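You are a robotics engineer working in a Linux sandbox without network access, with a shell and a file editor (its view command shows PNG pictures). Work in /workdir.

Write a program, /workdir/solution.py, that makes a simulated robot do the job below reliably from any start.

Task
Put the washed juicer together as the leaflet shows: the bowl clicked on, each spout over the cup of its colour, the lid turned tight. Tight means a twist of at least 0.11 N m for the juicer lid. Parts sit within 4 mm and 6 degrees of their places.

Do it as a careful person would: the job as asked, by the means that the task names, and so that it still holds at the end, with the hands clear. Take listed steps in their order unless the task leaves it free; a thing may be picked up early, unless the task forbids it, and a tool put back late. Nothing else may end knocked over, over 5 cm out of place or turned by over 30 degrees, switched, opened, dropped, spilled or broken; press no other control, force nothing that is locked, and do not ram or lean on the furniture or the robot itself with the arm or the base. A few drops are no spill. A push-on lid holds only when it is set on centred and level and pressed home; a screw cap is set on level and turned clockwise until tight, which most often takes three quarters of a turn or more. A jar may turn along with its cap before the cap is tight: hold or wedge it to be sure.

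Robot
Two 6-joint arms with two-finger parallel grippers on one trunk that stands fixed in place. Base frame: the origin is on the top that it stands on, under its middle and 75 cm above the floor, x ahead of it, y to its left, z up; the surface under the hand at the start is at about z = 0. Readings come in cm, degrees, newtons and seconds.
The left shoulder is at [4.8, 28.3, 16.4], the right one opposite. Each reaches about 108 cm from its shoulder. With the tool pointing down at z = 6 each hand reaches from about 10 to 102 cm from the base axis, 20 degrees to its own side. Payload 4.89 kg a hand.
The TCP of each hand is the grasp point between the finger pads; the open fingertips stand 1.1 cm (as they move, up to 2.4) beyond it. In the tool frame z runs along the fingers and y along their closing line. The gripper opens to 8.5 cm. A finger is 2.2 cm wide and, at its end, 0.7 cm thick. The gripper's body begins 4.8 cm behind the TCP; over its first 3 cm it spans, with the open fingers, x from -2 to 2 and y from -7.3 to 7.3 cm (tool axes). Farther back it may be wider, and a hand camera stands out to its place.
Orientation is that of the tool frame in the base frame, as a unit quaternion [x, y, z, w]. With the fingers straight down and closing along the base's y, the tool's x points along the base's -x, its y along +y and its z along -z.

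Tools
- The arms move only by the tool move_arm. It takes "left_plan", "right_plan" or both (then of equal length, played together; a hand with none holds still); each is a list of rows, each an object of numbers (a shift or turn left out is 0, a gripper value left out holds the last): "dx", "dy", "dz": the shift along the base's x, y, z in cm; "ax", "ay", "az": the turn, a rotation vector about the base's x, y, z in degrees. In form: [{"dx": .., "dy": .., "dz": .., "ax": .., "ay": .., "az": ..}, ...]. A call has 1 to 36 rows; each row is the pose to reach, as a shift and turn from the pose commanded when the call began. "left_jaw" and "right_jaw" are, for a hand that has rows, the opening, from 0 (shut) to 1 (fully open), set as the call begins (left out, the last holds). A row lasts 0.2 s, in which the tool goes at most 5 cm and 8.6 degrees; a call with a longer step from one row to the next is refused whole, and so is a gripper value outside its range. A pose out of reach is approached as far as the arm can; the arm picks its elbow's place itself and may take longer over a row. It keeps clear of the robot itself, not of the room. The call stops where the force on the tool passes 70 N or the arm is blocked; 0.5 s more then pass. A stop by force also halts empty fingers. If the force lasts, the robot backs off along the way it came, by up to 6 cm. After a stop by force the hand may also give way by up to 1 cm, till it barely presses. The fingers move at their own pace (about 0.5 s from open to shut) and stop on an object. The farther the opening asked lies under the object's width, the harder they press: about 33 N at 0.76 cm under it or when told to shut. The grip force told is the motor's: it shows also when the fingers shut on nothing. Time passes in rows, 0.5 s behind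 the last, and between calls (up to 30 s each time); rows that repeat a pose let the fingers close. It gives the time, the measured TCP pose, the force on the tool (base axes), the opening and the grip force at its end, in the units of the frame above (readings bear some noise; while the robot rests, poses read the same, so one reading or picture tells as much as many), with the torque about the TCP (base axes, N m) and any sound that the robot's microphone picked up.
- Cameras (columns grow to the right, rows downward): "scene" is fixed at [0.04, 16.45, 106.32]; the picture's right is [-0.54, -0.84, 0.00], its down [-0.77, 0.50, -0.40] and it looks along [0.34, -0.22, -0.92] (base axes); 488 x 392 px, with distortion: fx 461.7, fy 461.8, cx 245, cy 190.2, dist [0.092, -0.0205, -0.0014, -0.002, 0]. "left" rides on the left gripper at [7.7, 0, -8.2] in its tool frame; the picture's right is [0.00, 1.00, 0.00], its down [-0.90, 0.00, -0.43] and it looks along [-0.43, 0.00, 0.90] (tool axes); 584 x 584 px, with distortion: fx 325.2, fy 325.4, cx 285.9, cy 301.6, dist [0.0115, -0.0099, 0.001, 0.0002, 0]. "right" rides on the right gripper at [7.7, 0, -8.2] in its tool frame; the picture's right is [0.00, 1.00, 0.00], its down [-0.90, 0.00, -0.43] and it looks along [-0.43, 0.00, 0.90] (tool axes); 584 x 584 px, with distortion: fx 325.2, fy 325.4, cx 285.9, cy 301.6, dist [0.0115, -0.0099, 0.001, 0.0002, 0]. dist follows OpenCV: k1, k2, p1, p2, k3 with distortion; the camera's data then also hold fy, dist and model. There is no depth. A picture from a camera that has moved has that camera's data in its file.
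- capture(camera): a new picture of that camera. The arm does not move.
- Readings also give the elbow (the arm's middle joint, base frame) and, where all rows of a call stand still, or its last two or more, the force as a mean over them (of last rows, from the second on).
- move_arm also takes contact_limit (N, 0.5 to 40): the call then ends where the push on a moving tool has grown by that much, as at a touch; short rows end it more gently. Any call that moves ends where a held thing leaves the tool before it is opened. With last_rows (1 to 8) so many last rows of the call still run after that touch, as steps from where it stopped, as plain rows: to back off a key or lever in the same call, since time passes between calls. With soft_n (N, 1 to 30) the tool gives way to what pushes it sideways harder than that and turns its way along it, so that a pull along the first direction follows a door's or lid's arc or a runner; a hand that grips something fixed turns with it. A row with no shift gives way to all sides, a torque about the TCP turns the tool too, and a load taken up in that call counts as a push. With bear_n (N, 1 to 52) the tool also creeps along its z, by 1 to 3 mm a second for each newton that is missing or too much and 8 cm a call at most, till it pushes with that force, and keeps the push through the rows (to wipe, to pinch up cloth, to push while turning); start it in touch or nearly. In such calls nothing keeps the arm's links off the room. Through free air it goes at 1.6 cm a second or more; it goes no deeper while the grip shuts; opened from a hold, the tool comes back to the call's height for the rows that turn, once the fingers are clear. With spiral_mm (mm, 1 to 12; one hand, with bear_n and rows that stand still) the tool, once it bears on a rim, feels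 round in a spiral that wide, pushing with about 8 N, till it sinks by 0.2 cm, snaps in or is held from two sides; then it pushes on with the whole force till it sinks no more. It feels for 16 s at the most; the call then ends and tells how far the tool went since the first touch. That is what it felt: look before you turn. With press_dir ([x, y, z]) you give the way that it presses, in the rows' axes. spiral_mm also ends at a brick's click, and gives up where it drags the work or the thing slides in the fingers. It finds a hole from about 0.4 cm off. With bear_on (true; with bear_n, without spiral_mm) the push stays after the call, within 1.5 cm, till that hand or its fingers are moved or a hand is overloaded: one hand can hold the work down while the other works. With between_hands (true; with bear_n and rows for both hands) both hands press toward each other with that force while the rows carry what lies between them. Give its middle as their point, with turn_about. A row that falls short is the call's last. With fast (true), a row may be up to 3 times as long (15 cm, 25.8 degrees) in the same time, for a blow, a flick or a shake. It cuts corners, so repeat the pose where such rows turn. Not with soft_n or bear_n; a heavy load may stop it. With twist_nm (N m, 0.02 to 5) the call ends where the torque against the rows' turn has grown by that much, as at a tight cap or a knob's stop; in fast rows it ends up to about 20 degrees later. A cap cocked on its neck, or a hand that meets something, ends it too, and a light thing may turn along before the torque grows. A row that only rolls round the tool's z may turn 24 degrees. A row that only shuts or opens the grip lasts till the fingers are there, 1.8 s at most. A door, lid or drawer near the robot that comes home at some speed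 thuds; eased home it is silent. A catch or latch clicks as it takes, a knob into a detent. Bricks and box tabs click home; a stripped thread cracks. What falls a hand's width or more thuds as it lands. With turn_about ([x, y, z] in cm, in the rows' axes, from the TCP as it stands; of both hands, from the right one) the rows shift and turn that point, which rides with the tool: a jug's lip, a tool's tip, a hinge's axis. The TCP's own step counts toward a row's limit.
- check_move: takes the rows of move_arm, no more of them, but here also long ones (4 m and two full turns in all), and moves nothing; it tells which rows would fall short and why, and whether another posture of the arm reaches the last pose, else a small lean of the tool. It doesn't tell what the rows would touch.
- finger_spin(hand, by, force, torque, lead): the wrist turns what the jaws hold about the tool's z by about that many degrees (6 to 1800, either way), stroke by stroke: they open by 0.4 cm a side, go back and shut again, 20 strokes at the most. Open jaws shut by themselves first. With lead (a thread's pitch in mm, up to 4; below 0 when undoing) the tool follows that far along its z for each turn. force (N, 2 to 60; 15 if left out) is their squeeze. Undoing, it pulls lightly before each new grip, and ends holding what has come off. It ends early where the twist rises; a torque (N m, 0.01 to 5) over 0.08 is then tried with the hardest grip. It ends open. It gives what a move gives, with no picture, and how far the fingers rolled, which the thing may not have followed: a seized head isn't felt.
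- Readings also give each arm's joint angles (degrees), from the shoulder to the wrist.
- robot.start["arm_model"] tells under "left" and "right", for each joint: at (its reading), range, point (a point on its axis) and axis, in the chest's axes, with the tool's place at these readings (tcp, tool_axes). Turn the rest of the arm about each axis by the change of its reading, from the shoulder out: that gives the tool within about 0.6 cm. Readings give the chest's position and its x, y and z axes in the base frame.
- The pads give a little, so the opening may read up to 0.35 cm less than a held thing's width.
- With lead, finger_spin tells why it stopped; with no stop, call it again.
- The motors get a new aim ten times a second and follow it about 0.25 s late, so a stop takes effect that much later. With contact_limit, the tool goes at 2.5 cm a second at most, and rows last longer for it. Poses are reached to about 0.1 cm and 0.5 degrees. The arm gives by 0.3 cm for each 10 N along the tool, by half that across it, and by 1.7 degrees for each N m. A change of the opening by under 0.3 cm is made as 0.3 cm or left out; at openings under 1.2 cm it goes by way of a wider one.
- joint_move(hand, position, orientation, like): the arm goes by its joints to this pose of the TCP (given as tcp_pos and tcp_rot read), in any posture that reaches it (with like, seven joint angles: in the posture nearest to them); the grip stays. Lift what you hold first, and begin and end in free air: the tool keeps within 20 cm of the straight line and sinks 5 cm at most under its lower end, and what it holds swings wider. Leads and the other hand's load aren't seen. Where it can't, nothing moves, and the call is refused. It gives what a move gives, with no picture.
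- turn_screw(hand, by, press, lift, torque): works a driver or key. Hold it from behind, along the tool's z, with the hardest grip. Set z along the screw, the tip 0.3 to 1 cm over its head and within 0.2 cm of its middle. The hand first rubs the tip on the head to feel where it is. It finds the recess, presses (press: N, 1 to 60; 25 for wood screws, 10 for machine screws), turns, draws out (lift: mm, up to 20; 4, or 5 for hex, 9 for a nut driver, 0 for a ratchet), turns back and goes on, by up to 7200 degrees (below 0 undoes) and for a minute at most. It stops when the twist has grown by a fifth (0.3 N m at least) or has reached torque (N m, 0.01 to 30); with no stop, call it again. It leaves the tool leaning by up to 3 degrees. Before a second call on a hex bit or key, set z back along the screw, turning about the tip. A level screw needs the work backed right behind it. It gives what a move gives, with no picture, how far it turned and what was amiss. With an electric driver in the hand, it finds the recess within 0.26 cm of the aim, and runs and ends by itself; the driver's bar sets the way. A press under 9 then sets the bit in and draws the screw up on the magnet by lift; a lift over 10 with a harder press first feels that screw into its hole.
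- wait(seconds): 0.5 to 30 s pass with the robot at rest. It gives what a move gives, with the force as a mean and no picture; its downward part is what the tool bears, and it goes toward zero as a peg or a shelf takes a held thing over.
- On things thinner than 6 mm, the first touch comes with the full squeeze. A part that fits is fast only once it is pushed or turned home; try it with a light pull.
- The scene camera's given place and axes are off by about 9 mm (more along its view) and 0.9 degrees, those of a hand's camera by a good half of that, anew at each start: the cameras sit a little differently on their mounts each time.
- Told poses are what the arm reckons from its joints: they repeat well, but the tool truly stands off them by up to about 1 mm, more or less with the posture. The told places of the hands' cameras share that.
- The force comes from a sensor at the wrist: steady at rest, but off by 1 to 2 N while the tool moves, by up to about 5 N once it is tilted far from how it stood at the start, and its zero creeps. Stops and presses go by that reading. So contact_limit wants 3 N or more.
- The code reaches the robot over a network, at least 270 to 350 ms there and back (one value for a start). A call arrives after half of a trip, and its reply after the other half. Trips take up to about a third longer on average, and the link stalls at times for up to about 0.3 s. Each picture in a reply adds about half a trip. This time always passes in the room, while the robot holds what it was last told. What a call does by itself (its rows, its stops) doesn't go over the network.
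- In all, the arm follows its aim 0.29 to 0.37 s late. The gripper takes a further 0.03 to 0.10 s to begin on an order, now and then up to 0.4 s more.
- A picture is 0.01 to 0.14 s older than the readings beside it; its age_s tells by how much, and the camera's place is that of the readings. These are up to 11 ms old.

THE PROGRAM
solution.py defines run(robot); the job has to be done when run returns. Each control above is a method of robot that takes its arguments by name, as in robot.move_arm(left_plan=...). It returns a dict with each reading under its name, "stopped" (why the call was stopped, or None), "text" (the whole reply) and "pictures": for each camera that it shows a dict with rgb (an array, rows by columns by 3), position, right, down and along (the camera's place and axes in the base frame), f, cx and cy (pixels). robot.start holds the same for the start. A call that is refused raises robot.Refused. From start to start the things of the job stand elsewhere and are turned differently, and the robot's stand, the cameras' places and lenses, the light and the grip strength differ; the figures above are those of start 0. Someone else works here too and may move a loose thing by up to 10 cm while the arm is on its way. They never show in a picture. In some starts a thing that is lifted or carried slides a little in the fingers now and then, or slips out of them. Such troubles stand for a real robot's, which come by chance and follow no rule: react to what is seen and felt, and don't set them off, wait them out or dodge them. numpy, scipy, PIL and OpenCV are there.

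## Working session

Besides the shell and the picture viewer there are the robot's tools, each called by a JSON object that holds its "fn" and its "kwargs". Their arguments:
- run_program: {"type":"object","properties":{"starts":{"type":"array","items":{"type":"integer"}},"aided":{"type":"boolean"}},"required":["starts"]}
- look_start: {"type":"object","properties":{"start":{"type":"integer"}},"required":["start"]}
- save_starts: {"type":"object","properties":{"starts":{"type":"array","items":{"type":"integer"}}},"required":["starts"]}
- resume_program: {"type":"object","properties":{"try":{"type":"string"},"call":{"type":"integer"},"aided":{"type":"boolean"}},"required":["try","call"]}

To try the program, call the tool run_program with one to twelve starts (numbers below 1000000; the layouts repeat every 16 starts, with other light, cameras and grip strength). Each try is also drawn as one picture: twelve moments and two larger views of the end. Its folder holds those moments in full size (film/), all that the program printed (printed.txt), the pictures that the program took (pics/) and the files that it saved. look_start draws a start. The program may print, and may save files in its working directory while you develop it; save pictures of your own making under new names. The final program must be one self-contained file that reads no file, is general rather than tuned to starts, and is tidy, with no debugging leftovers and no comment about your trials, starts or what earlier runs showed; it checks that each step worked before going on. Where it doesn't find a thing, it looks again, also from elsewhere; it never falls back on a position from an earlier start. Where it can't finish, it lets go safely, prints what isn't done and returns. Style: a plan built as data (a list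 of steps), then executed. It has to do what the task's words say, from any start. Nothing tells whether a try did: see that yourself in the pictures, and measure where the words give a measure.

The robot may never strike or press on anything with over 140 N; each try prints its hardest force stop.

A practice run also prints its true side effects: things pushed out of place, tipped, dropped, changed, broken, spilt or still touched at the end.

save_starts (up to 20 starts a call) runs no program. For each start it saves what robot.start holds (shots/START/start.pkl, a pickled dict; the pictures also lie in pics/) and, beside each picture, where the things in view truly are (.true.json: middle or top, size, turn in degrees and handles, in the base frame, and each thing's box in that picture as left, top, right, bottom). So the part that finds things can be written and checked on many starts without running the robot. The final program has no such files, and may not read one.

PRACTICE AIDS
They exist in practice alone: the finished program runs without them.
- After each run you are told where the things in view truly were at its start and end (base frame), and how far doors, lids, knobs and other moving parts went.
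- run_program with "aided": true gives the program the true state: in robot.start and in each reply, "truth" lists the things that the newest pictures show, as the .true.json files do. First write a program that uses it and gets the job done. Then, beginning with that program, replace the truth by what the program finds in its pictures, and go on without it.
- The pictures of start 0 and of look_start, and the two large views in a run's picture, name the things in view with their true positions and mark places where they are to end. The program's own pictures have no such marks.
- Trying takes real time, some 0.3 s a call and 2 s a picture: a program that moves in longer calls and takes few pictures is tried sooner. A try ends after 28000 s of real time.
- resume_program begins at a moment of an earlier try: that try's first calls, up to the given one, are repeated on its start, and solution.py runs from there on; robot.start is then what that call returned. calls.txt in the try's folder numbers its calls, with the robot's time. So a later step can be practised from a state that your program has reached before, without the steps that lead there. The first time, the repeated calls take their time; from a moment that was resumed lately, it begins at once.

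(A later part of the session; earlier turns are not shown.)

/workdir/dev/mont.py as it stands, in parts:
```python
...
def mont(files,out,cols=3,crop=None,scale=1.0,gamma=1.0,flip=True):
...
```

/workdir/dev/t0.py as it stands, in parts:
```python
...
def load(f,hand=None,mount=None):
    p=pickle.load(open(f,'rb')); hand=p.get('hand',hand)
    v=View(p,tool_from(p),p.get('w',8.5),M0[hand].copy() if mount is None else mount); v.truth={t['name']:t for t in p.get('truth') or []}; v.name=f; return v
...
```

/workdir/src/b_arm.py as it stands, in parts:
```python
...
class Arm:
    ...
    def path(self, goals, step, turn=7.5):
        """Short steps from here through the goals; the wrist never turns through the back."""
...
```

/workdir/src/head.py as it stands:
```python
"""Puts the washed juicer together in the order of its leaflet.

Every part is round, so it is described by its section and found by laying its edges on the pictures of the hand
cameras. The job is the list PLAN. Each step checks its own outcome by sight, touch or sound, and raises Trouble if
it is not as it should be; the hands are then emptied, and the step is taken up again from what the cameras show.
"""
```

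```bash
cd /workdir; sed -n 780,1120p solution.py
```

```text
                         for yaw, z, ahead, aside in ring]
                base = calibrate(views, guess)
                if base is not None:
                    self.base[arm] = base
                    return
        raise Trouble('the base was not found')

    def survey(self, side, spots=NEAR_SPOTS):
        """Looks over one side of the table from these spots (ahead, aside) and notes the parts that stand there."""
        arm = self.arms[side]
        views = [self.look_from(arm, pose(x, y * arm.sign, 33)) for x, y in spots]
        taken = self.juicer(arm)
        hits = [(self.scores[part], T, part) for part, T in self.loose.items()]
        hits += [(*hit, part) for part in PARTS if part not in self.fitted for hit in sightings(views, part, taken)]
        known, self.loose = self.loose, {}
        for score, T, part in sorted(hits, key=lambda hit: -hit[0]):
            if part not in self.loose and not any(overlap((part.shape, T), body) for body in taken):
                if part.keyed and T is not known.get(part):
                    T = spouts_aligned(views, T, range(0, 360, 2))
                self.loose[part], self.scores[part] = T, score
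                taken.append((part.shape, T))

    def search(self, part):
        """Looks for a part, first where the latest trouble came up, then all over the table."""
        rounds = [(side, spots) for spots in (NEAR_SPOTS, FAR_SPOTS) for side in self.arms]
        if self.mishap:
            arm, hand = self.mishap
            x, y = np.clip(hand[0, 3] + 3, 31, 46), min(hand[1, 3] * arm.sign, 33)
            rounds.insert(0, (arm.side, ((x, y - 7), (x + 5, y), (x, y + 7))))
        for side, spots in rounds:
            self.survey(side, spots)
            if part in self.loose:
                return
        raise Trouble(f'the {part.name} was not found')

    def confirm(self, arm, part):
        """Looks at a loose part from close by. Returns how far it stands from where it was thought to be."""
        view, others, before = arm.look(), self.bodies(arm, but=part), self.loose.pop(part)
        T = fit([view], part.shape, settle([view], part.shape, [before], (3, 3, 0.2), others), (X, Y, Z), others)[0]
        score = likeness(view, part.shape, T, others)[0]
        if score < 0.4:
            raise Trouble(f'the {part.name} is not where it was')
        self.loose[part] = T
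        return T[:3, 3] - before[:3, 3]

    def follow_juicer(self):
        """Looks whether the juicer has been moved, and if so notes its new place."""
        arm = self.nearest_arm()
        base = self.base[arm]
        view = self.look_from(arm, pose(base[0, 3] + 3, base[1, 3], self.top() + 16))
        moved_to = relocate(view, Assembly(self.juicer(arm), base), base)
        self.base = {each: moved_to @ inverse(base) @ old for each, old in self.base.items()}

    # ---- choosing a grip

    def awkwardness(self, arm, part, at, grip):
        """What speaks against this grip on the part at this pose; infinite where it is ruled out."""
        hand = at @ grip
        points = moved(hand, hand_points(part.opening))
        around = [(shape, T) for shape, T in self.bodies(arm, but=part) if apart(T, at) > 2]
        room = min(shape.room(moved(inverse(T), points)) for shape, T in around)
        over_spout = part.keyed and abs(grip[1, 3]) < 0.55 * part.wall
        if min(room, arm.shoulder_room(hand, around + part.bodies(at))) < 0.2 or abs(yaw_of(hand)) > 120 or over_spout:
            return np.inf
        snags = sum(apart(hand, snag) < 3 and np.trace(hand[:3, :3].T @ snag[:3, :3]) > 2.7 for snag in self.snags)
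        return (3 * max(1.5 - room, 0)
                + 4 * max(1 - arm.shoulder_room(hand, part.bodies(shifted(at, z=16))), 0)
                + 0.4 * max(25 - np.linalg.norm(arm.wrist(hand)), 0)
                + 2 * (part.keyed and not shows_spout(inverse(grip)))
                + 5 * snags + 0.15 * apart(hand, self.base[arm]) + abs(yaw_of(hand)) / 60 + tilt_of(grip) / 10)

    def in_reach(self, arm, part, hand):
        """Whether the arm can come down to this pose with some room to spare."""
        self.make_room(arm)
        inward = arm.column - hand[:2, 3]
        high = shifted(hand, z=self.top() + 4 + part.shape.height - hand[2, 3])
        return arm.reaches([high, shifted(hand, z=4), hand, shifted(hand, *0.7 * inward / np.linalg.norm(inward))],
                           part.opening)

    def choose_grip(self, part):
        """The best arm and grip for the part, and by how much it is to be turned about its axis at its place."""
        options, reached = [], {}
        yaws = np.arange(0, 360, 15)
        for arm in self.arms.values():
            ends = self.loose[part], self.place(arm, part)
            if arm.sign * ends[0][1, 3] < -8:
                continue
            for lean, side in product(range(0, part.lean + 1, 10), (-1, 1) if part.wall else (0,)):
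                costs = [[self.awkwardness(arm, part, at, part.grip(yaw, lean, side)) for yaw in yaws] for at in ends]
                options += [(costs[0][i] + costs[1][j], arm, lean, side, yaws[i], yaws[j])
                            for i, j in product(range(len(yaws)), repeat=2) if i == j or not part.keyed]
        for cost, arm, lean, side, *pair in sorted(options, key=lambda option: option[0]):
            if cost == np.inf or len(reached) > 80:
                break
            for end, (at, yaw) in enumerate(zip((self.loose[part], self.place(arm, part)), pair)):
                key = arm, lean, side, end, yaw
                if key not in reached:
                    reached[key] = self.in_reach(arm, part, at @ part.grip(yaw, lean, side))
                if not reached[key]:
                    break
            else:
                return arm, part.grip(pair[0], lean, side), pair[1] - pair[0]
        raise Trouble(f'the {part.name} is out of reach')

    # ---- carrying

    def take(self, arm, part, grip):
        """Picks the part up, and lifts it gently until it is clear of its neighbours."""
        above = part.depth + 2
        self.travel(arm, shifted(self.loose[part] @ grip, z=above), jaw=part.opening)
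        self.confirm(arm, part)
        hand = self.loose[part] @ grip
        arm.go(shifted(hand, z=above))
        if arm.go(shifted(hand, z=above - 1.5), hand, step=0.4, contact_limit=5):
            self.snags.append(hand)
            raise Trouble(f'the fingers met something on the way down to the {part.name}')
        if np.linalg.norm(self.confirm(arm, part)) > 0.35:
            raise Trouble(f'the {part.name} has shifted')
        self.load = arm, hand, part.opening
        del self.loose[part]
        arm.shut(part.width)
        if not arm.holds(part.width):
            raise Trouble(f'the fingers missed the {part.name}')
        if arm.go(shifted(hand, z=8), step=0.5, contact_limit=15):
            raise Trouble(f'the {part.name} did not come up')
        if slide(arm.look(), part, arm.pose @ inverse(grip)) > 0.8:
            raise Trouble(f'the {part.name} slips in the fingers')

    def set_down(self, arm, part, grip, turn):
        """Lowers the held part onto its place."""
        def hand(held, foot):
            place = self.place(arm, part)
            return pose(*place[:2, 3], foot, yaw_of(place) + turn) @ inverse(held)

        taken = inverse(grip)
        rest, hover, hang = part.z + part.proud, part.mouth + 1.2, hand(taken, 0)[2, 3]
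        # The lid is let go just short of its thread: forced onto it, it would unclick the bowl.
        lowest = rest + (0.35 if part.screwed else -0.5)
        for offset in ((0, 0), (0.2, 0), (-0.2, 0), (0, 0.2), (0, -0.2)):
            # One look beside the juicer and one over it, so that only the part is the same in both.
            high = hand(taken, self.top() + 2.5)
            beside = self.look_from(arm, shifted(high, *6 * heading(yaw_of(high))), hang)
            seen = in_hand([beside], part, taken)
            base = self.base[arm]
            score, share = likeness(beside, Assembly(self.juicer(arm), base), base, [(part.shape, beside.hand @ seen)])
            if score < 0.3 < share:
                raise Trouble('the juicer is not where it was')
            held = shifted(in_hand([beside, self.look_from(arm, hand(seen, hover), hang)], part, taken), *offset)
            arm.go(hand(held, hover))
            arm.tare()
            stopped = (arm.go(hand(held, hover), hand(held, rest + 0.7), step=0.25, contact_limit=4)
                       or arm.go(hand(held, lowest), step=0.12, contact_limit=4))
            gap = (arm.pose @ held)[2, 3] - rest
            if (stopped or part.screwed) and gap < part.slack or arm.width < 0.05:
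                return
        raise Trouble(f'the {part.name} does not go onto its place')

    def put_back(self):
        """Puts a held part back where it was taken, and frees the fingers."""
        if self.load:
            arm, hand, opening = self.load
            if arm.width > 0.05:
                if apart(arm.pose, hand) > 1:
                    self.travel(arm, shifted(hand, z=3), hang=10)
                arm.go(hand, step=0.5, contact_limit=4)
            arm.set_jaw(opening)
            self.load = None

    def inspect(self, arm, part, z):
        """Looks at the part from above. Returns its pose, and whether it sits level at its place with its foot at z."""
        place, others, yaw = self.place(arm, part), self.juicer(arm, but=part), yaw_of(arm.pose)
        height = max(self.top(), z + part.shape.height) + 5.5
        views = []
        for aside in (0, 5 * arm.sign):
            arm.go(shifted(arm.pose, z=height - arm.pose[2, 3]), pose(*place[:2, 3], height, yaw) @ pose(4, aside))
            views.append(arm.look())
            T = fit(views, part.shape, shifted(place, z=z - place[2, 3]), others=others)[0]
            rivals = turned(T, leans=(-8, 0, 8), rolls=(-8, 0, 8))
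            T, score = reconsider(views, part.shape, T, rivals, (1.2, 1.2, 1.2), (X, Y, Z, TILT_X, TILT_Y), others)
            if part.keyed:
                T = spouts_aligned(views, T, range(-20, 21, 2))
            own = inverse(self.base[arm]) @ T
            askew = max(tilt_of(own), abs(yaw_of(own)) * part.keyed)
            if score > 0.35 and np.linalg.norm(own[:3, 3] - (part.x, 0, z)) < 0.35 and askew < 4:
                return T, True
        if score < 0.35:
            raise Trouble(f'the {part.name} is not seen at its place')
        return T, False

    def check(self, arm, part, z, fast=True):
        """Notes the part as fitted if it sits well with its foot at z and is fast; else as loose, to be set on anew."""
        self.fitted.pop(part, None)
        T, seated = self.inspect(arm, part, z)
        if not (seated and fast):
            self.loose[part], self.scores[part] = T, part.plain
            raise Trouble(f'the {part.name} is not home')
        self.fitted[part] = inverse(self.base[arm]) @ T

    # ---- turning the lid

    def regrip(self, arm, part):
        """Takes hold of the lid where it sits. Returns the lid's pose in the hand."""
        grip = part.grip(115, 0, 0)
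        hand = pose(*(self.base[arm] @ self.fitted[part])[:3, 3]) @ grip
        self.travel(arm, shifted(hand, z=2.5), jaw=part.opening)
        arm.tare()
        if arm.go(hand, step=0.4, contact_limit=5):
            raise Trouble(f'the fingers met something on the way down to the {part.name}')
        # A side load unclicks the bowl, so the fingers shut by degrees and the hand gives way to what it feels.
        for gap in (0.85, 0.5, 0.18, -0.14):
            arm.set_jaw(part.width + gap)
            arm.play([shifted(arm.pose, *0.018 * arm.wrench[:2])] * 2)
        arm.set_jaw(0)
        if not arm.holds(part.width):
            raise Trouble(f'the fingers missed the {part.name}')
        return inverse(grip)

    def stroke(self, arm, held):
        """Turns the gripped lid clockwise as far as the wrist goes. Returns whether it became tight."""
        axis = pose(*moved(held, np.array([0, 0, LID.height]))[:2])

        def turn(angle, **options):
            give = 0.012 * arm.wrench[:2]
            poses = [shifted(arm.pose @ axis @ pose(yaw=-angle * share) @ inverse(axis), *give * share)
                     for share in (0.25, 0.5, 0.75, 1)]
            return arm.play(poses, bear_n=6, **options)['stopped']

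        turn(0)
        snug, firm = False, 0
        for _ in range(80):
            if yaw_of(arm.pose) < -105 or not self.clicked():
                break
            stopped = turn(3) if snug else turn(20, twist_nm=0.06)
            twist = arm.wrench[5]
            firm = firm + 1 if twist > 0.15 else 0
            if snug and twist > 0.3 or firm == 8:
                return True
            snug = stopped or twist > 0.06
        return False

    # ---- the steps

    def put(self, part):
        """Fetches the part and sets it on its place."""
        if part not in self.loose:
            self.search(part)
        arm, grip, turn = self.choose_grip(part)
        self.take(arm, part, grip)
        self.set_down(arm, part, grip, turn)
        self.load = None
        arm.set_jaw(part.opening)
        self.check(arm, part, part.z + part.proud)

    def click(self, part):
        """Presses the bowl home by its floor, a fingertip on either side of the drive shaft."""
        if part not in self.fitted:
            self.put(part)
        arm = self.nearest_arm()
        T = self.base[arm] @ self.fitted[part]
        floor = pose(*T[:2, 3], T[2, 3] + 1.4 + fingertip(2.2), yaw_of(arm.pose))
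        self.travel(arm, shifted(floor, z=7), jaw=2.2)
        if not arm.go(shifted(floor, z=1), step=0.5, contact_limit=5):
            for force in (22, 32, 42):
                if not self.clicked():
                    arm.play([arm.pose] * 8, bear_n=force)
        self.check(arm, part, part.z, fast=self.clicked())

    def tighten(self, part):
        """Turns the lid clockwise until it is tight."""
        if not self.clicked():
            raise Trouble('the bowl has come unclicked')
        if part not in self.fitted:
            self.put(part)
        arm = self.nearest_arm()
        try:
            tight = self.stroke(arm, self.regrip(arm, part))
        finally:
            arm.set_jaw(part.opening)
        if not tight:
            self.check(arm, part, part.z + part.proud / 2)
            raise Trouble('the lid is not tight yet')
        self.fitted[part][2, 3] = part.z
        if not self.inspect(arm, part, part.z)[1]:
            raise Trouble('the lid is not home')

    def recover(self):
        """After trouble: empties the hands and has a new look at the juicer."""
        arm = max(self.arms.values(), key=lambda arm: apart(arm.pose, arm.park))
        self.mishap = arm, arm.pose
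        self.put_back()
        if len(self.base) == len(self.arms):
            self.follow_juicer()

    def clear_hands(self):
        for arm in self.arms.values():
            self.travel(arm, arm.park)


PLAN = [
    ('find the base with the left hand', Job.learn_base, 'left'),
    ('look over the left side', Job.survey, 'left'),
    ('find the base with the right hand', Job.learn_base, 'right'),
    ('look over the right side', Job.survey, 'right'),
    ('stand the pulp cup in the grey ring', Job.put, PULP_CUP),
    ('stand the juice cup in the orange ring', Job.put, JUICE_CUP),
    ('hang the sieve in the juice cup', Job.put, JUICE_SIEVE),
    ('set the bowl on the base, each spout over its cup', Job.put, JUICING_BOWL),
    ('click the bowl on', Job.click, JUICING_BOWL),
    ('set the strainer basket in the bowl', Job.put, BASKET),
    ('set the auger on the shaft', Job.put, JUICER_AUGER),
    ('set the lid on the bowl', Job.put, JUICER_LID),
    ('turn the lid tight', Job.tighten, JUICER_LID),
    ('set the hopper on the lid', Job.put, JUICER_HOPPER),
    ('set the pusher in the chute', Job.put, JUICER_PUSHER),
    ('take the hands clear', Job.clear_hands),
]
ATTEMPTS = 8


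def attempt(robot, action, *arguments):
    """Runs an action. Returns whether it went well."""
    try:
        action(*arguments)
    except (Trouble, robot.Refused) as trouble:
        print(f'Trouble: {trouble}.')
        return False
    return True


def run(robot):
    job = Job(robot)
    for index, (_, action, *arguments) in enumerate(PLAN):
        for _ in range(ATTEMPTS):
            if attempt(robot, action, job, *arguments):
                break
            attempt(robot, job.recover)
        else:
            attempt(robot, job.clear_hands)
            print('Not done: ' + '; '.join(step[0] for step in PLAN[index:-1]) + '.')
            return
    print('The juicer is put together.' if job.clicked() else 'Not done: the bowl has come unclicked.')
```

```bash
cd /workdir/runs/028_start119; ls; ls pics | wc -l; head -c 1500 calls.txt; echo; cut -c1-220 calls.txt | sed -n 90,200p
```

```text
calls.txt
film
film.png
pics
printed.txt
solution.py
222
1 3.5 s move_arm
2 7.0 s move_arm
3 7.4 s capture
4 10.3 s move_arm
5 10.6 s capture
6 14.4 s move_arm
7 14.7 s capture
8 18.3 s move_arm
9 18.7 s capture
10 22.4 s move_arm
11 22.8 s capture
12 26.4 s move_arm
13 26.8 s capture
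14 30.4 s move_arm
15 30.7 s capture
16 33.5 s move_arm
17 34.0 s capture
18 37.5 s move_arm
19 37.9 s capture
20 41.6 s move_arm
21 42.0 s capture
22 45.8 s move_arm
23 46.2 s capture
24 50.0 s move_arm
25 50.3 s capture
26 53.8 s move_arm
27 54.1 s capture
28 56.5 s move_arm
29 56.9 s capture
30 59.0 s move_arm
31 59.4 s capture
32 61.5 s move_arm
33 61.9 s capture
34 72.8 s move_arm
35 73.1 s capture
36 76.1 s move_arm
37 76.4 s capture
38 80.2 s move_arm
39 80.5 s capture
40 84.2 s move_arm
41 84.6 s capture
42 88.3 s move_arm
43 88.7 s capture
44 92.4 s move_arm
45 92.8 s capture
46 96.3 s move_arm
47 96.6 s capture
48 99.0 s move_arm
49 99.4 s capture
50 101.5 s move_arm
51 102.0 s capture
52 104.1 s move_arm
53 104.4 s capture
54 112.6 s check_move
55 113.0 s check_move
56 115.9 s move_arm
57 116.3 s capture
58 117.8 s move_arm
59 120.9 s move_arm
60 121.2 s capture
61 123.4 s move_arm
62 125.6 s move_arm
63 127.4 s move_arm
64 131.7 s move_arm
65 132.1 s capture
66 136.2 s move_arm
67 136.6 s capture
68 138.7 s move_arm
69 139.0 s capture
70 140.4 s move_arm
71 145.2 s move_arm
72 147.9 s move_arm
73 149.8 s move_arm
74 151.8 s move_arm
75 152.3 s capture
76 153.1 s check_move
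77 153.4 s check_move
78 156.6 s move_arm
79 156.9 s capture
80 158
90 178.4 s move_arm
91 178.8 s capture
92 180.2 s move_arm
93 184.9 s move_arm
94 187.6 s move_arm
95 189.6 s move_arm
96 191.5 s move_arm
97 191.9 s capture
98 192.7 s check_move
99 193.0 s check_move
100 196.9 s move_arm
101 197.2 s capture
102 198.7 s move_arm
103 201.4 s move_arm
104 201.8 s capture
105 203.9 s move_arm
106 205.9 s move_arm
107 207.8 s move_arm
108 212.2 s move_arm
109 212.5 s capture
110 216.4 s move_arm
111 216.8 s capture
112 218.9 s move_arm
113 219.3 s capture
114 220.7 s move_arm
115 223.1 s move_arm
116 225.5 s move_arm
117 227.5 s move_arm
118 229.0 s move_arm
119 229.4 s capture
120 234.0 s move_arm
121 234.4 s check_move
122 234.8 s check_move
123 239.4 s move_arm
124 240.0 s capture
125 241.4 s move_arm
126 244.7 s move_arm
127 245.2 s capture
128 247.6 s move_arm
129 251.7 s move_arm
130 252.1 s capture
131 256.9 s move_arm
132 257.4 s capture
133 259.4 s move_arm
134 259.7 s capture
135 261.2 s move_arm
136 265.1 s move_arm
137 267.7 s move_arm
138 269.7 s move_arm
139 271.5 s move_arm
140 271.8 s capture
141 273.7 s move_arm
142 277.1 s move_arm
143 279.7 s move_arm
144 282.3 s move_arm
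145 284.9 s move_arm
146 286.7 s move_arm
147 287.0 s capture
148 289.3 s move_arm
149 289.7 s capture
150 291.6 s check_move
151 291.9 s check_move
152 294.3 s move_arm
153 294.7 s capture
154 296.0 s move_arm
155 299.4 s move_arm
156 299.7 s capture
157 301.9 s move_arm
158 306.3 s move_arm
159 306.7 s capture
160 308.6 s move_arm
161 309.0 s capture
162 311.0 s move_arm
163 311.4 s capture
164 312.9 s move_arm
165 316.8 s move_arm
166 319.4 s move_arm
167 321.4 s move_arm
168 323.2 s move_arm
169 323.5 s capture
170 325.4 s move_arm
171 328.8 s move_arm
172 331.5 s move_arm
173 334.8 s move_arm
174 337.4 s move_arm
175 338.8 s move_arm
176 339.1 s capture
177 341.4 s move_arm
178 341.8 s capture
179 343.6 s check_move
180 344.0 s check_move
181 346.2 s move_arm
182 346.6 s capture
183 348.0 s move_arm
184 351.3 s move_arm
185 351.6 s capture
186 353.8 s move_arm
187 358.2 s move_arm
188 358.5 s capture
189 360.5 s move_arm
190 360.9 s capture
191 362.9 s move_arm
192 363.3 s capture
193 364.9 s move_arm
194 368.9 s move_arm
195 371.2 s move_arm
196 373.2 s move_arm
197 374.9 s move_arm
198 375.2 s capture
199 377.2 s move_arm
200 380.5 s move_arm
```

```bash
cd /workdir; cat build.sh; ls dev src; cat src/d_* 2>/dev/null | head -150
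```

```text
#!/bin/bash
cd /workdir
if [ "$1" = final ]; then cat src/head.py src/a_vision.py src/b_arm.py src/c_job.py | grep -v '^ *note(' > solution.py
else cat src/a_vision.py src/b_arm.py src/c_job.py dev/harness.py > solution.py; fi
python3 -m py_compile solution.py && wc -l solution.py
dev:
__pycache__
geo0.py
harness.py
job_data.py
lg.py
lib0.py
lib1.py
logs.py
m1.py
m2.py
mock.py
mont.py
mount0.pkl
mounts9.pkl
sum.sh
t0.py
t1.py
t10.py
t11.py
t12.py
t13.py
t14.py
t15.py
t16.py
t17.py
t18.py
t19.py
t2.py
t20.py
t21.py
t22.py
t23.py
t24.py
t25.py
t26.py
t27.py
t28.py
t29.py
t3.py
t30.py
t31.py
t32.py
t33.py
t34.py
t35.py
t36.py
t37.py
t38.py
t39.py
t4.py
t5.py
t6.py
t7.py
t8.py
t9.py

src:
a_vision.py
b_arm.py
c_job.py
head.py
```

```bash
cd /workdir; cat dev/harness.py; cat dev/mont.py; ls runs/028_start119/pics | head -150 | tr '\n' ' '; ls runs/028_start119/film; cat runs/028_start119/printed.txt
```

```text
# ---- development only: records every call
import pickle as _pk, time as _tm
_job = run
class _Rec:
    def __init__(s, robot):
        s._r = robot; s.Refused = robot.Refused; s.start = robot.start; s.log = [('start', {}, robot.start)]
    def __getattr__(s, name):
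        f = getattr(s._r, name)
        def call(**kw):
            r = f(**kw); s.log.append((name, kw, r))
            if name not in ('capture', 'check_move'):
                std = ('clock', 'chest', 'right joints', 'left joints', 'truth') + tuple(h + k for h in ('left_', 'right_') for k in ('tcp_', 'force', 'torque', 'gripper_width', 'grip_force', 'joint angles', 'elbow', 'mean force'))
                extra = [l[:150] for l in r['text'].split('\n') if l and not l.startswith(std)]
                h = 'left' if 'left_plan' in kw else 'right'
                o = {k: (round(v, 2) if isinstance(v, float) else v) for k, v in kw.items() if not k.endswith('plan')}
                s.out.write(f"{len(s.log)-1} t={r['clock']:.1f} {h[0]} p={r[h+'_tcp_pos']} yaw={np.degrees(np.arctan2(*(-Rotation.from_quat(r[h+'_tcp_rot']).as_matrix()[1::-1,0]))):.1f} F={r[h+'_force']} T={r[h+'_torque']} w={r[h+'_gripper_width']} {o} {' | '.join(extra)}\n")
            else:
                s.out.write(f"{len(s.log)-1} {name} {r['text'][:200] if name == 'check_move' else ''}\n")
            return r
        return call
def run(robot):
    import builtins, traceback
    rec = _Rec(robot); rec.out = open('trace.txt', 'w')
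    def say(*a, **k):
        builtins.print(*a, **k); rec.out.write('## ' + ' '.join(map(str, a)) + '\n')
    globals()['print'] = say
    globals()['note'] = lambda *a: rec.out.write('   # ' + ' '.join(str(np.round(x, 2)) if isinstance(x, (np.ndarray, float, np.floating)) else str(x) for x in a) + '\n')
    try:
        _job(rec)
    except Exception:
        say(traceback.format_exc())
    finally:
        rec.out.close(); _pk.dump(rec.log, open('log.pkl', 'wb'))
import cv2,numpy as np,sys
def mont(files,out,cols=3,crop=None,scale=1.0,gamma=1.0,flip=True):
    ims=[]
    for f in files:
        im=cv2.imread(f) if isinstance(f,str) else f
        if crop: im=im[crop[1]:crop[3],crop[0]:crop[2]]
        if flip: im=im[::-1,::-1]
        im=cv2.resize(im,None,fx=scale,fy=scale,interpolation=cv2.INTER_CUBIC if scale>1 else cv2.INTER_AREA)
        if gamma!=1: im=(255*(im/255.)**gamma).astype(np.uint8)
        im=im.copy()
        if isinstance(f,str): cv2.putText(im,'/'.join(f.replace('/pics','').split('/')[-2:])[:-4],(3,14),0,0.45,(0,255,255),1)
        ims.append(im)
    while len(ims)%cols: ims.append(np.zeros_like(ims[0]))
    cv2.imwrite(out,np.vstack([np.hstack(ims[i:i+cols]) for i in range(0,len(ims),cols)]))
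000_left.json 000_left.png 000_right.json 000_right.png 000_scene.json 000_scene.png 004_left.json 004_left.png 006_left.json 006_left.png 009_left.json 009_left.png 011_left.json 011_left.png 014_left.json 014_left.png 016_left.json 016_left.png 019_left.json 019_left.png 021_left.json 021_left.png 024_left.json 024_left.png 026_left.json 026_left.png 029_left.json 029_left.png 031_left.json 031_left.png 034_left.json 034_left.png 036_left.json 036_left.png 039_left.json 039_left.png 041_left.json 041_left.png 044_right.json 044_right.png 046_right.json 046_right.png 049_right.json 049_right.png 051_right.json 051_right.png 054_right.json 054_right.png 056_right.json 056_right.png 059_right.json 059_right.png 061_right.json 061_right.png 064_right.json 064_right.png 066_right.json 066_right.png 071_right.json 071_right.png 075_right.json 075_right.png 081_right.json 081_right.png 084_right.json 084_right.png 086_right.json 086_right.png 093_right.json 093_right.png 098_right.json 098_right.png 102_right.json 102_right.png 108_right.json 108_right.png 110_right.json 110_right.png 112_right.json 112_right.png 119_right.json 119_right.png 124_right.json 124_right.png 127_right.json 127_right.png 133_right.json 133_right.png 135_right.json 135_right.png 138_right.json 138_right.png 144_right.json 144_right.png 150_left.json 150_left.png 153_left.json 153_left.png 157_left.json 157_left.png 159_left.json 159_left.png 161_left.json 161_left.png 168_left.json 168_left.png 176_left.json 176_left.png 178_left.json 178_left.png 183_left.json 183_left.png 186_left.json 186_left.png 189_left.json 189_left.png 192_left.json 192_left.png 194_left.json 194_left.png 200_left.json 200_left.png 208_left.json 208_left.png 210_left.json 210_left.png 215_left.json 215_left.png 218_left.json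 218_left.png 221_left.json 221_left.png 223_left.json 223_left.png 226_left.json 226_left.png 232_left.json 232_left.png 240_left.json 240_left.png 242_left.json 242_left.png 246_left.json 246_left.png 249_left.json 249_left.png 253_left.json 253_left.png 255_left.json 255_left.png 00_0s.png
01_30s.png
02_59s.png
03_102s.png
04_136s.png
05_172s.png
06_219s.png
07_277s.png
08_344s.png
09_449s.png
10_557s.png
11_656s.png
Trouble: the bowl is not home.
Trouble: the bowl is not home.
Trouble: the bowl is not home.
Trouble: the bowl is not home.
Trouble: the bowl is not home.
Trouble: the bowl is not home.
Trouble: the bowl is not home.
Trouble: the bowl is not home.
Not done: click the bowl on; set the strainer basket in the bowl; set the auger on the shaft; set the lid on the bowl; turn the lid tight; set the hopper on the lid; set the pusher in the chute.
```

```bash
cd /workdir; cat dev/lg.py; cat dev/mock.py | head -150
```

```text
import sys,pickle,glob,time,re,importlib.util
sys.path[:0]=['/workdir/dev']
import numpy as np,cv2
from mont import mont
G={'note':lambda *a:None,'__name__':'sol'}
exec(''.join(open(f'/workdir/src/{f}.py').read() for f in('a_vision','b_arm','c_job')),G)
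globals().update({k:v for k,v in G.items() if k!='__name__'})
np.set_printoptions(suppress=True,precision=2,linewidth=200)
NAMES=dict(zip(['pulp cup','juice cup','juice sieve','juicing bowl','strainer basket','auger','juicer lid','hopper','pusher'],PARTS))
def hand_of(r,h):
    T=pose(*r[h+'_tcp_pos']); T[:3,:3]=Rotation.from_quat(r[h+'_tcp_rot']).as_matrix()*(-1,1,-1); return T
class Run:
    def __init__(s,d,mounts=True):
        s.d=d=d if d[0]=='/' else '/workdir/runs/'+d; s.log=pickle.load(open(d+'/log.pkl','rb')); s.trace=open(d+'/trace.txt').read().split('\n')
        s.M={h:np.zeros(6) for h in('left','right')}; s.base={}; s.notes={}; i=0
        for l in s.trace:
            if l[:1].isdigit(): i=int(l.split()[0])
            elif l.strip(): s.notes.setdefault(i,[]).append(l.strip('# '))
            m=re.match(r'\s+# base (\w+) \[(.*?)\] \[(.*?)\]',l)
            if m:
                s.base[m[1]]=pose(*map(float,m[2].split()))
                if mounts: s.M[m[1]][:]=list(map(float,m[3].split()))
        s.caps=[]; last=s.log[0][2]; s.last={}
        for i,(n,kw,r) in enumerate(s.log):
            if n=='capture': s.caps.append(i); s.last[i]=last
            elif 'left_tcp_pos' in r: last=r
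    def view(s,i):
        n,kw,r=s.log[i]; h=kw['camera']; last=s.last[i]
        st=s.log[0][2]; v=View(r['pictures'][h],last[h+'_gripper_width'],inverse(hand_of(st,h))@told_camera(st['pictures'][h]),s.M[h]); v.side=h; v.i=i; v.w=last[h+'_gripper_width']
        v.truth={t['name']:t for t in r.get('truth') or []}; return v
    def find(s,pat):
        """capture indices just before notes that match"""
        return [max(c for c in s.caps if c<=i) for i,L in s.notes.items() if any(re.search(pat,l) for l in L)]
def tpose(t): return pose(t['centre'][0],t['centre'][1],t['foot_top_z'][0],t['yaw'])
def draw(v,items,zoom=None,size=584,gamma=.7,others=(),mask=True):
    im=(255*v.rgb[:,:,::-1]**gamma).astype(np.uint8).copy()
    if mask: im[cv2.morphologyEx(v.open,cv2.MORPH_GRADIENT,np.ones((2,2)))>0]=(0,0,255)
    A=np.array([[size/584,0,0],[0,size/584,0]])
    if zoom is not None:
        px=v.pixels(v.outline(*items[0])[0]).clip(0,584); c=(px.max(0)+px.min(0))/2; sc=size/((px.max(0)-px.min(0)).max()*zoom+1); A=np.array([[sc,0,size/2-sc*c[0]],[0,sc,size/2-sc*c[1]]])
    im=cv2.warpAffine(im,A,(size,size),flags=cv2.INTER_CUBIC)
    for k,(s,T) in enumerate(items):
        P,_=v.outline(s,T); P=P[v.in_sight(P,others)]
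        for q in v.pixels(P)@A[:,:2].T+A[:,2]: cv2.circle(im,(int(round(q[0])),int(round(q[1]))),1,[(0,255,0),(0,255,255),(255,0,255)][k%3],-1)
    return im
"""Crude stand-in robot (edge drawings, no physics) for catching coding mistakes."""
import sys,pickle,json,glob,time,os,importlib.util
import numpy as np,cv2
from scipy.spatial.transform import Rotation
spec=importlib.util.spec_from_file_location('sol','/workdir/solution.py'); S=importlib.util.module_from_spec(spec); spec.loader.exec_module(S)
from types import SimpleNamespace
pose,moved,inverse=S.pose,S.moved,S.inverse
NAMES=dict(zip(['pulp cup','juice cup','juice sieve','juicing bowl','strainer basket','auger','juicer lid','hopper','pusher'],S.PARTS))
class Mock:
    class Refused(Exception): pass
    def __init__(s,i,events=None):
        st=pickle.load(open(f'/workdir/shots/{i}/start.pkl','rb')); s.st=st; T={}; s.events=events; s.n=0
        for f in glob.glob(f'/workdir/shots/{i}/pics/*.true.json'):
            for t in json.load(open(f))['things']: T[t['name']]=t
        tp=lambda t:pose(*t['centre'][:2],t['foot_top_z'][0],t['yaw'])
        s.base=tp(T['juicer base']); s.P={p:tp(T[n]) for n,p in NAMES.items() if n in T}
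        s.H={h:pose(*st[h+'_tcp_pos']) for h in('left','right')}; s.w={h:8.5 for h in s.H}; s.held={}; s.t=0; s.turn=0; s.tq=0; s.snapped=False
        s.start={**st,**s.read(),'pictures':{h:s.capture(h)['pictures'][h] for h in s.H}}
    def read(s,stopped=None):
        r={'stopped':stopped,'text':'','clock':s.t}
        for h,H in s.H.items():
            r.update({h+'_tcp_pos':H[:3,3].round(2).tolist(),h+'_tcp_rot':Rotation.from_matrix(H[:3,:3]*(-1,1,-1)).as_quat().tolist(),h+'_gripper_width':s.w[h],h+'_force':[0,0,0],h+'_torque':[0,0,s.tq],h+'_grip_force':0})
        return r
    def rest(s,p,T):
        if S.apart(T,s.base@pose(p.x))<.5: return p.z+(0 if p.keyed and s.snapped or p.name=='lid' and s.turn>100 else p.proud)
        return .4
    def check_move(s,**k):
        h='left' if 'left_plan' in k else 'right'; s.t+=.35
        for r in k[h+'_plan']:
            H=S.nudged(s.H[h],[r[a] for a in('dx','dy','dz','ax','ay','az')])
            if np.linalg.norm(moved(H,np.array([0,0,24.2]))[:2]-(6,42 if h=='left' else -42))<21: return {'text':'short'}
        return {'every row is in reach':'','text':'ok'}
    def move_arm(s,**k):
        h='left' if 'left_plan' in k else 'right'; rows=k[h+'_plan']; assert 1<=len(rows)<=36; H0=s.H[h]; stopped=None; extra={}; s.n+=1
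        if h+'_jaw' in k:
            w=k[h+'_jaw']*8.5; assert 0<=w<=8.5
            if h in s.held and w>s.w[h]:
                p,_=s.held.pop(h); s.P[p]=pose(*s.P[p][:2,3],s.rest(p,s.P[p]),S.yaw_of(s.P[p])); s.tq=0
            if h not in s.held:
                s.w[h]=w
                for p,T in s.P.items():
                    tip=moved(inverse(T)@H0,np.array([0,0,-S.fingertip(p.width)]))
                    if w<p.width and abs(np.hypot(*tip[:2])-p.wall)<.8 and 0<p.shape.height-tip[2]<p.depth+.5: s.held[h]=p,inverse(H0)@T; s.w[h]=p.width
        prev=H0
        for r in rows:
            H=S.nudged(H0,[r[a] for a in('dx','dy','dz','ax','ay','az')]); s.t+=.2
            ang=np.degrees(Rotation.from_matrix(H[:3,:3]@prev[:3,:3].T).magnitude())
            assert np.linalg.norm(H[:3,3]-prev[:3,3])<=5 and ang<=8.6
            if h in s.held:
                p,G=s.held[h]; T=H@G; z=s.rest(p,T)
                if p.name=='lid' and 'bear_n' in k:
                    s.turn+=ang; s.tq=0 if s.turn<int(os.environ.get("TU",163)) else .2 if s.turn<int(os.environ.get("TU",163))+17 else .5
                    if s.tq>k.get('twist_nm',9): stopped='twist'
                elif T[2,3]<z-.05: H=S.shifted(H,z=z-T[2,3]); stopped='force'
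                s.P[p]=H@G
            s.H[h]=prev=H
            if stopped: break
        if k.get('bear_n',0)>20 and not s.snapped: s.snapped=True; extra={'heard':'snap'}; s.P[S.JUICING_BOWL][2,3]=8
        s.t+=.85
        if s.events: stopped=s.events(s,h) or stopped
        return {**s.read(stopped),**extra}
    def capture(s,camera):
        H=s.H[camera]; Tt=H@np.diag([-1.,1,-1,1]); R=Tt[:3,:3]; s.t+=.5
        pic=dict(rgb=np.full((584,584,3),150,np.uint8),position=moved(Tt,np.array([7.7,0,-8.2])),right=R@[0,1,0],down=R@[-.9025,0,-.4307],along=R@[-.4307,0,.9025],f=325.,cx=292.,cy=292.)
        v=S.View(pic,s.w[camera],inverse(H)@S.told_camera(pic),np.zeros(6)); im=pic['rgb']
        B=[(S.BASE,s.base,0),(S.MOTOR,s.base,0)]+[(p.shape,T,p.orange) for p,T in s.P.items()]+[(S.SPOUTS,s.P[S.JUICING_BOWL],0)]
        occ=[(a,T) for a,T,_ in B if a not in(S.MOTOR,S.SPOUTS)]
        def seg(P,Tg,col,th,oth):
            k=v.in_sight(P,oth)
            for a,b in zip(v.pixels(P[k]-.3*Tg[k]),v.pixels(P[k]+.3*Tg[k])): cv2.line(im,tuple(np.int32(a*16)),tuple(np.int32(b*16)),col,th,cv2.LINE_AA,4)
        P,Tg=S.circle(2.98,1,S.RING_X); seg(moved(s.base,P),Tg@s.base[:3,:3].T,(200,130,60),3,occ[1:])
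        T=s.P[S.JUICING_BOWL]; P,Tg=S.line((6,0,2.7),(8,0,2.3)); seg(moved(T,P),Tg@T[:3,:3].T,(200,130,60),4,[])
        for a,T,o in B:
            P,Tg=v.outline(a,T)
            if o: seg(P,Tg,(190,140,80),5,[b for b in occ if b[1] is not T])
        for a,T,o in B:
            P,Tg=v.outline(a,T)
            if len(P): seg(P,Tg,(90,40,10) if o else (30,30,30),1,[b for b in occ if b[1] is not T])
        return {'pictures':{camera:pic},'text':''}
def go(i,events=None):
    d=os.environ.get('MD','/tmp/mock'); os.makedirs(d,exist_ok=True); os.chdir(d)
    m=Mock(i,events); t=time.time(); S.run(m); print('robot s',round(m.t),'cpu',round(time.time()-t))
    for p,T in m.P.items(): print('  ',p.name,S.coordinates(inverse(m.base)@T).round(2))
    return m
if __name__=='__main__': go(int(sys.argv[1]))
```

```bash
cd /workdir/runs/028_start119; python3 - <<'E'
import sys; sys.path.insert(0,'/workdir/dev')
from mont import mont
import glob,json
fs=sorted(glob.glob('pics/*.png'))
sel=[f for f in fs if 4<=int(f[5:8])<=19 or 44<=int(f[5:8])<=54]
mont([f for f in sel][:12],'/tmp/a.png',cols=4,scale=0.6,gamma=0.7)
sel=[f for f in fs if 81<=int(f[5:8])<=183]
print(len(sel))
mont(sel[:24],'/tmp/b.png',cols=6,scale=0.5,gamma=0.7)
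for f in sel:
    j=json.load(open(f[:-3]+'json')); print(f,j.get('position'))
E
```

```text
25
pics/081_right.png [38.23, -34.21, 22.35]
pics/084_right.png [34.57, 11.28, 27.35]
pics/086_right.png [28.54, 11.05, 19.59]
pics/093_right.png [32.55, 11.39, 24.54]
pics/098_right.png [22.28, -18.8, 18.41]
pics/102_right.png [22.31, -18.61, 14.36]
pics/108_right.png [22.27, -18.66, 22.25]
pics/110_right.png [15.85, 5.89, 27.4]
pics/112_right.png [9.67, 5.6, 19.63]
pics/119_right.png [13.78, 5.74, 24.56]
pics/124_right.png [28.94, -32.73, 14.51]
pics/127_right.png [29.13, -32.69, 11.58]
pics/133_right.png [28.89, -32.73, 19.46]
pics/135_right.png [15.76, 5.83, 24.47]
pics/138_right.png [10.06, 5.73, 19.08]
pics/144_right.png [13.8, 5.73, 24.57]
pics/150_left.png [38.21, 40.11, 20.38]
pics/153_left.png [38.24, 39.97, 15.87]
pics/157_left.png [38.12, 39.99, 23.77]
pics/159_left.png [26.81, 3.06, 28.9]
pics/161_left.png [20.93, 1.39, 27.61]
pics/168_left.png [23.38, 7.63, 29.2]
pics/176_left.png [23.32, 7.73, 27.57]
pics/178_left.png [22.21, 8.6, 39.63]
pics/183_left.png [19.28, 3.21, 27.92]
```

View /tmp/b.png

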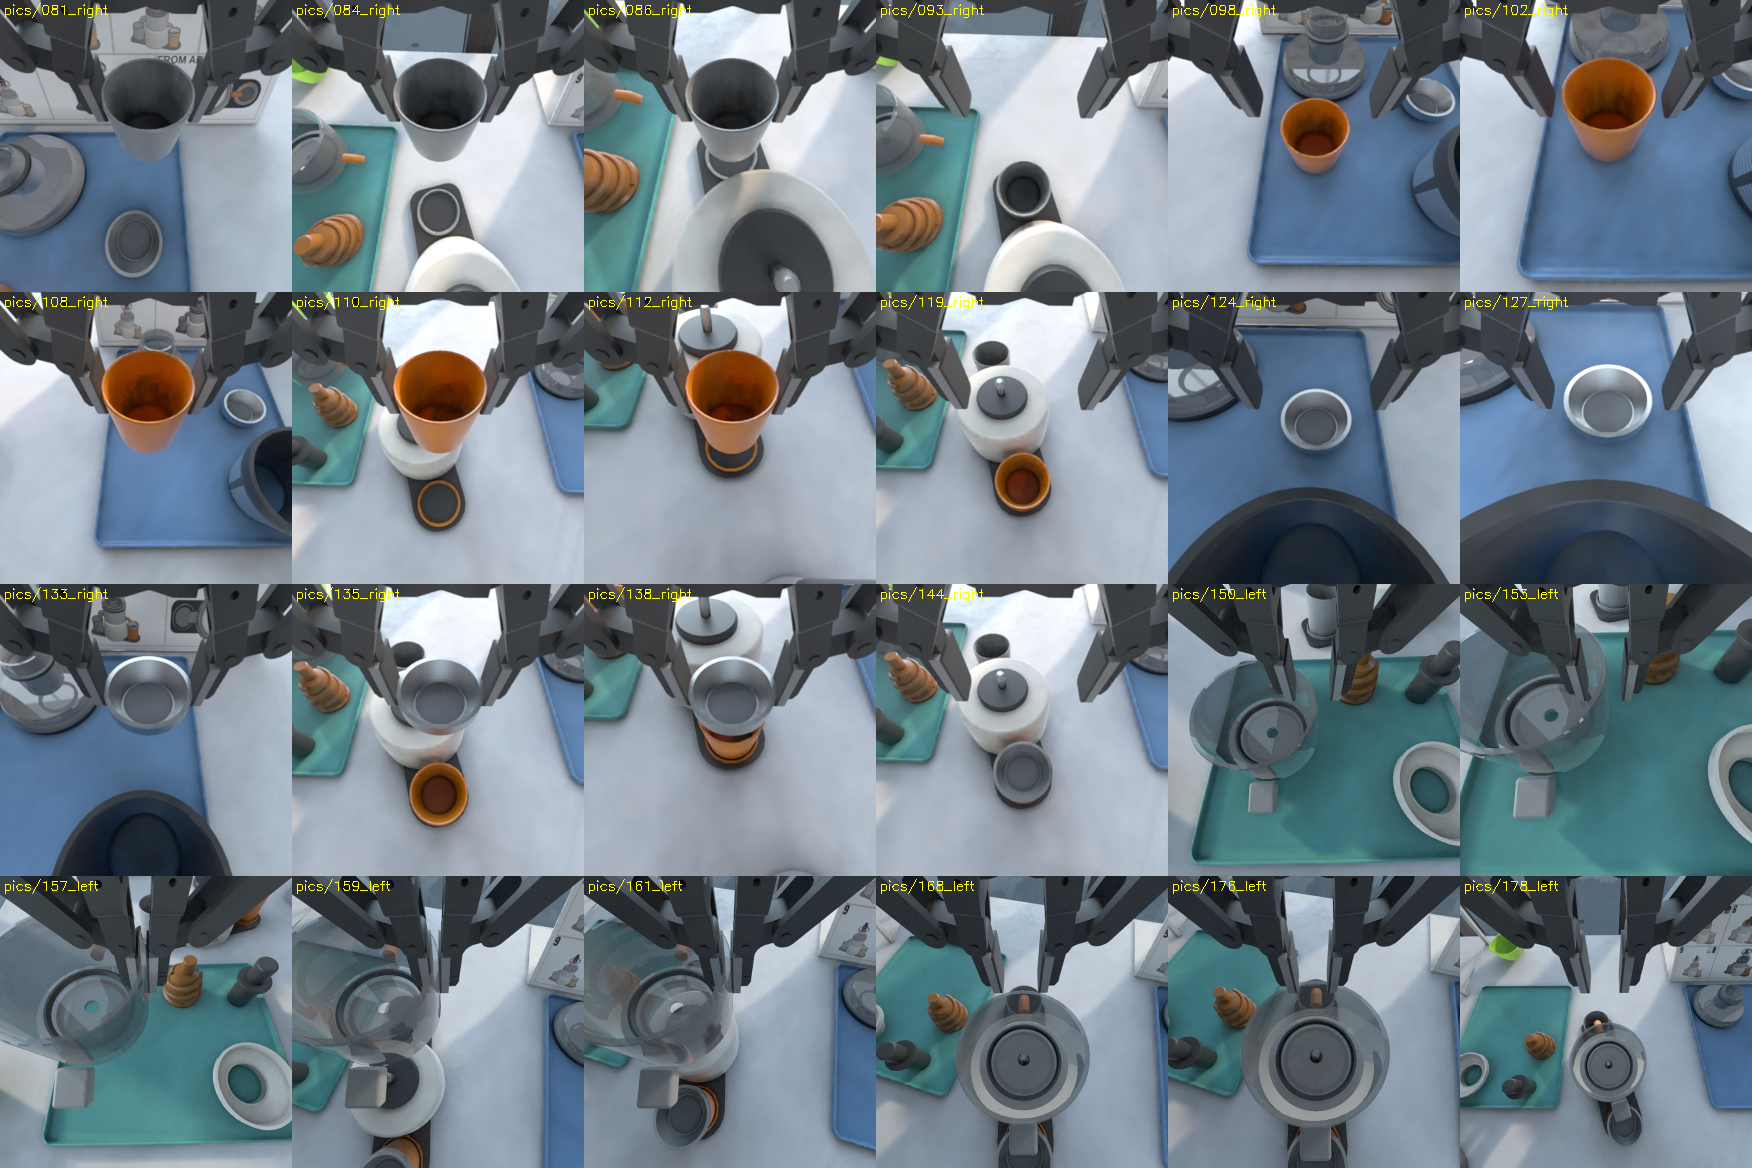

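```bash
cd /workdir/runs/028_start119; cat pics/034_left.json; python3 - <<'E'
import sys; sys.path.insert(0,'/workdir/dev')
from mont import mont
import glob,json
fs=sorted(glob.glob('pics/*.png'))
sel=[f for f in fs if 4<=int(f[5:8])<=44]
mont(sel[:18],'/tmp/a.png',cols=6,scale=0.52,gamma=0.7)
for f in sel:
    j=json.load(open(f[:-3]+'json')); print(f,j.get('position'))
E
```

```text
{"position": [25.38, 11.89, 41.01], "right": [0.0021, 1.0, 0.0041], "down": [0.9028, -0.0036, 0.4301], "along": [0.4301, 0.0028, -0.9028], "f": 325.2, "cx": 285.9, "cy": 301.6, "fy": 325.4, "dist": [0.0115, -0.0099, 0.001, 0.0002, 0], "model": "radial", "age_s": 0.041}pics/004_left.png [27.33, 9.01, 41.1]
pics/006_left.png [29.36, -8.71, 40.04]
pics/009_left.png [32.85, 7.85, 34.12]
pics/011_left.png [30.41, 3.23, 26.18]
pics/014_left.png [32.81, -1.36, 34.0]
pics/016_left.png [29.36, 15.23, 40.18]
pics/019_left.png [37.35, 4.03, 41.06]
pics/021_left.png [22.38, -3.41, 40.09]
pics/024_left.png [25.86, 13.09, 34.12]
pics/026_left.png [23.36, 8.6, 26.14]
pics/029_left.png [25.87, 4.0, 34.03]
pics/031_left.png [22.42, 20.54, 40.13]
pics/034_left.png [25.38, 11.89, 41.01]
pics/036_left.png [23.34, 25.02, 41.09]
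pics/039_left.png [29.41, 34.07, 41.16]
pics/041_left.png [24.42, 40.8, 41.14]
pics/044_right.png [27.32, -1.1, 41.09]
```

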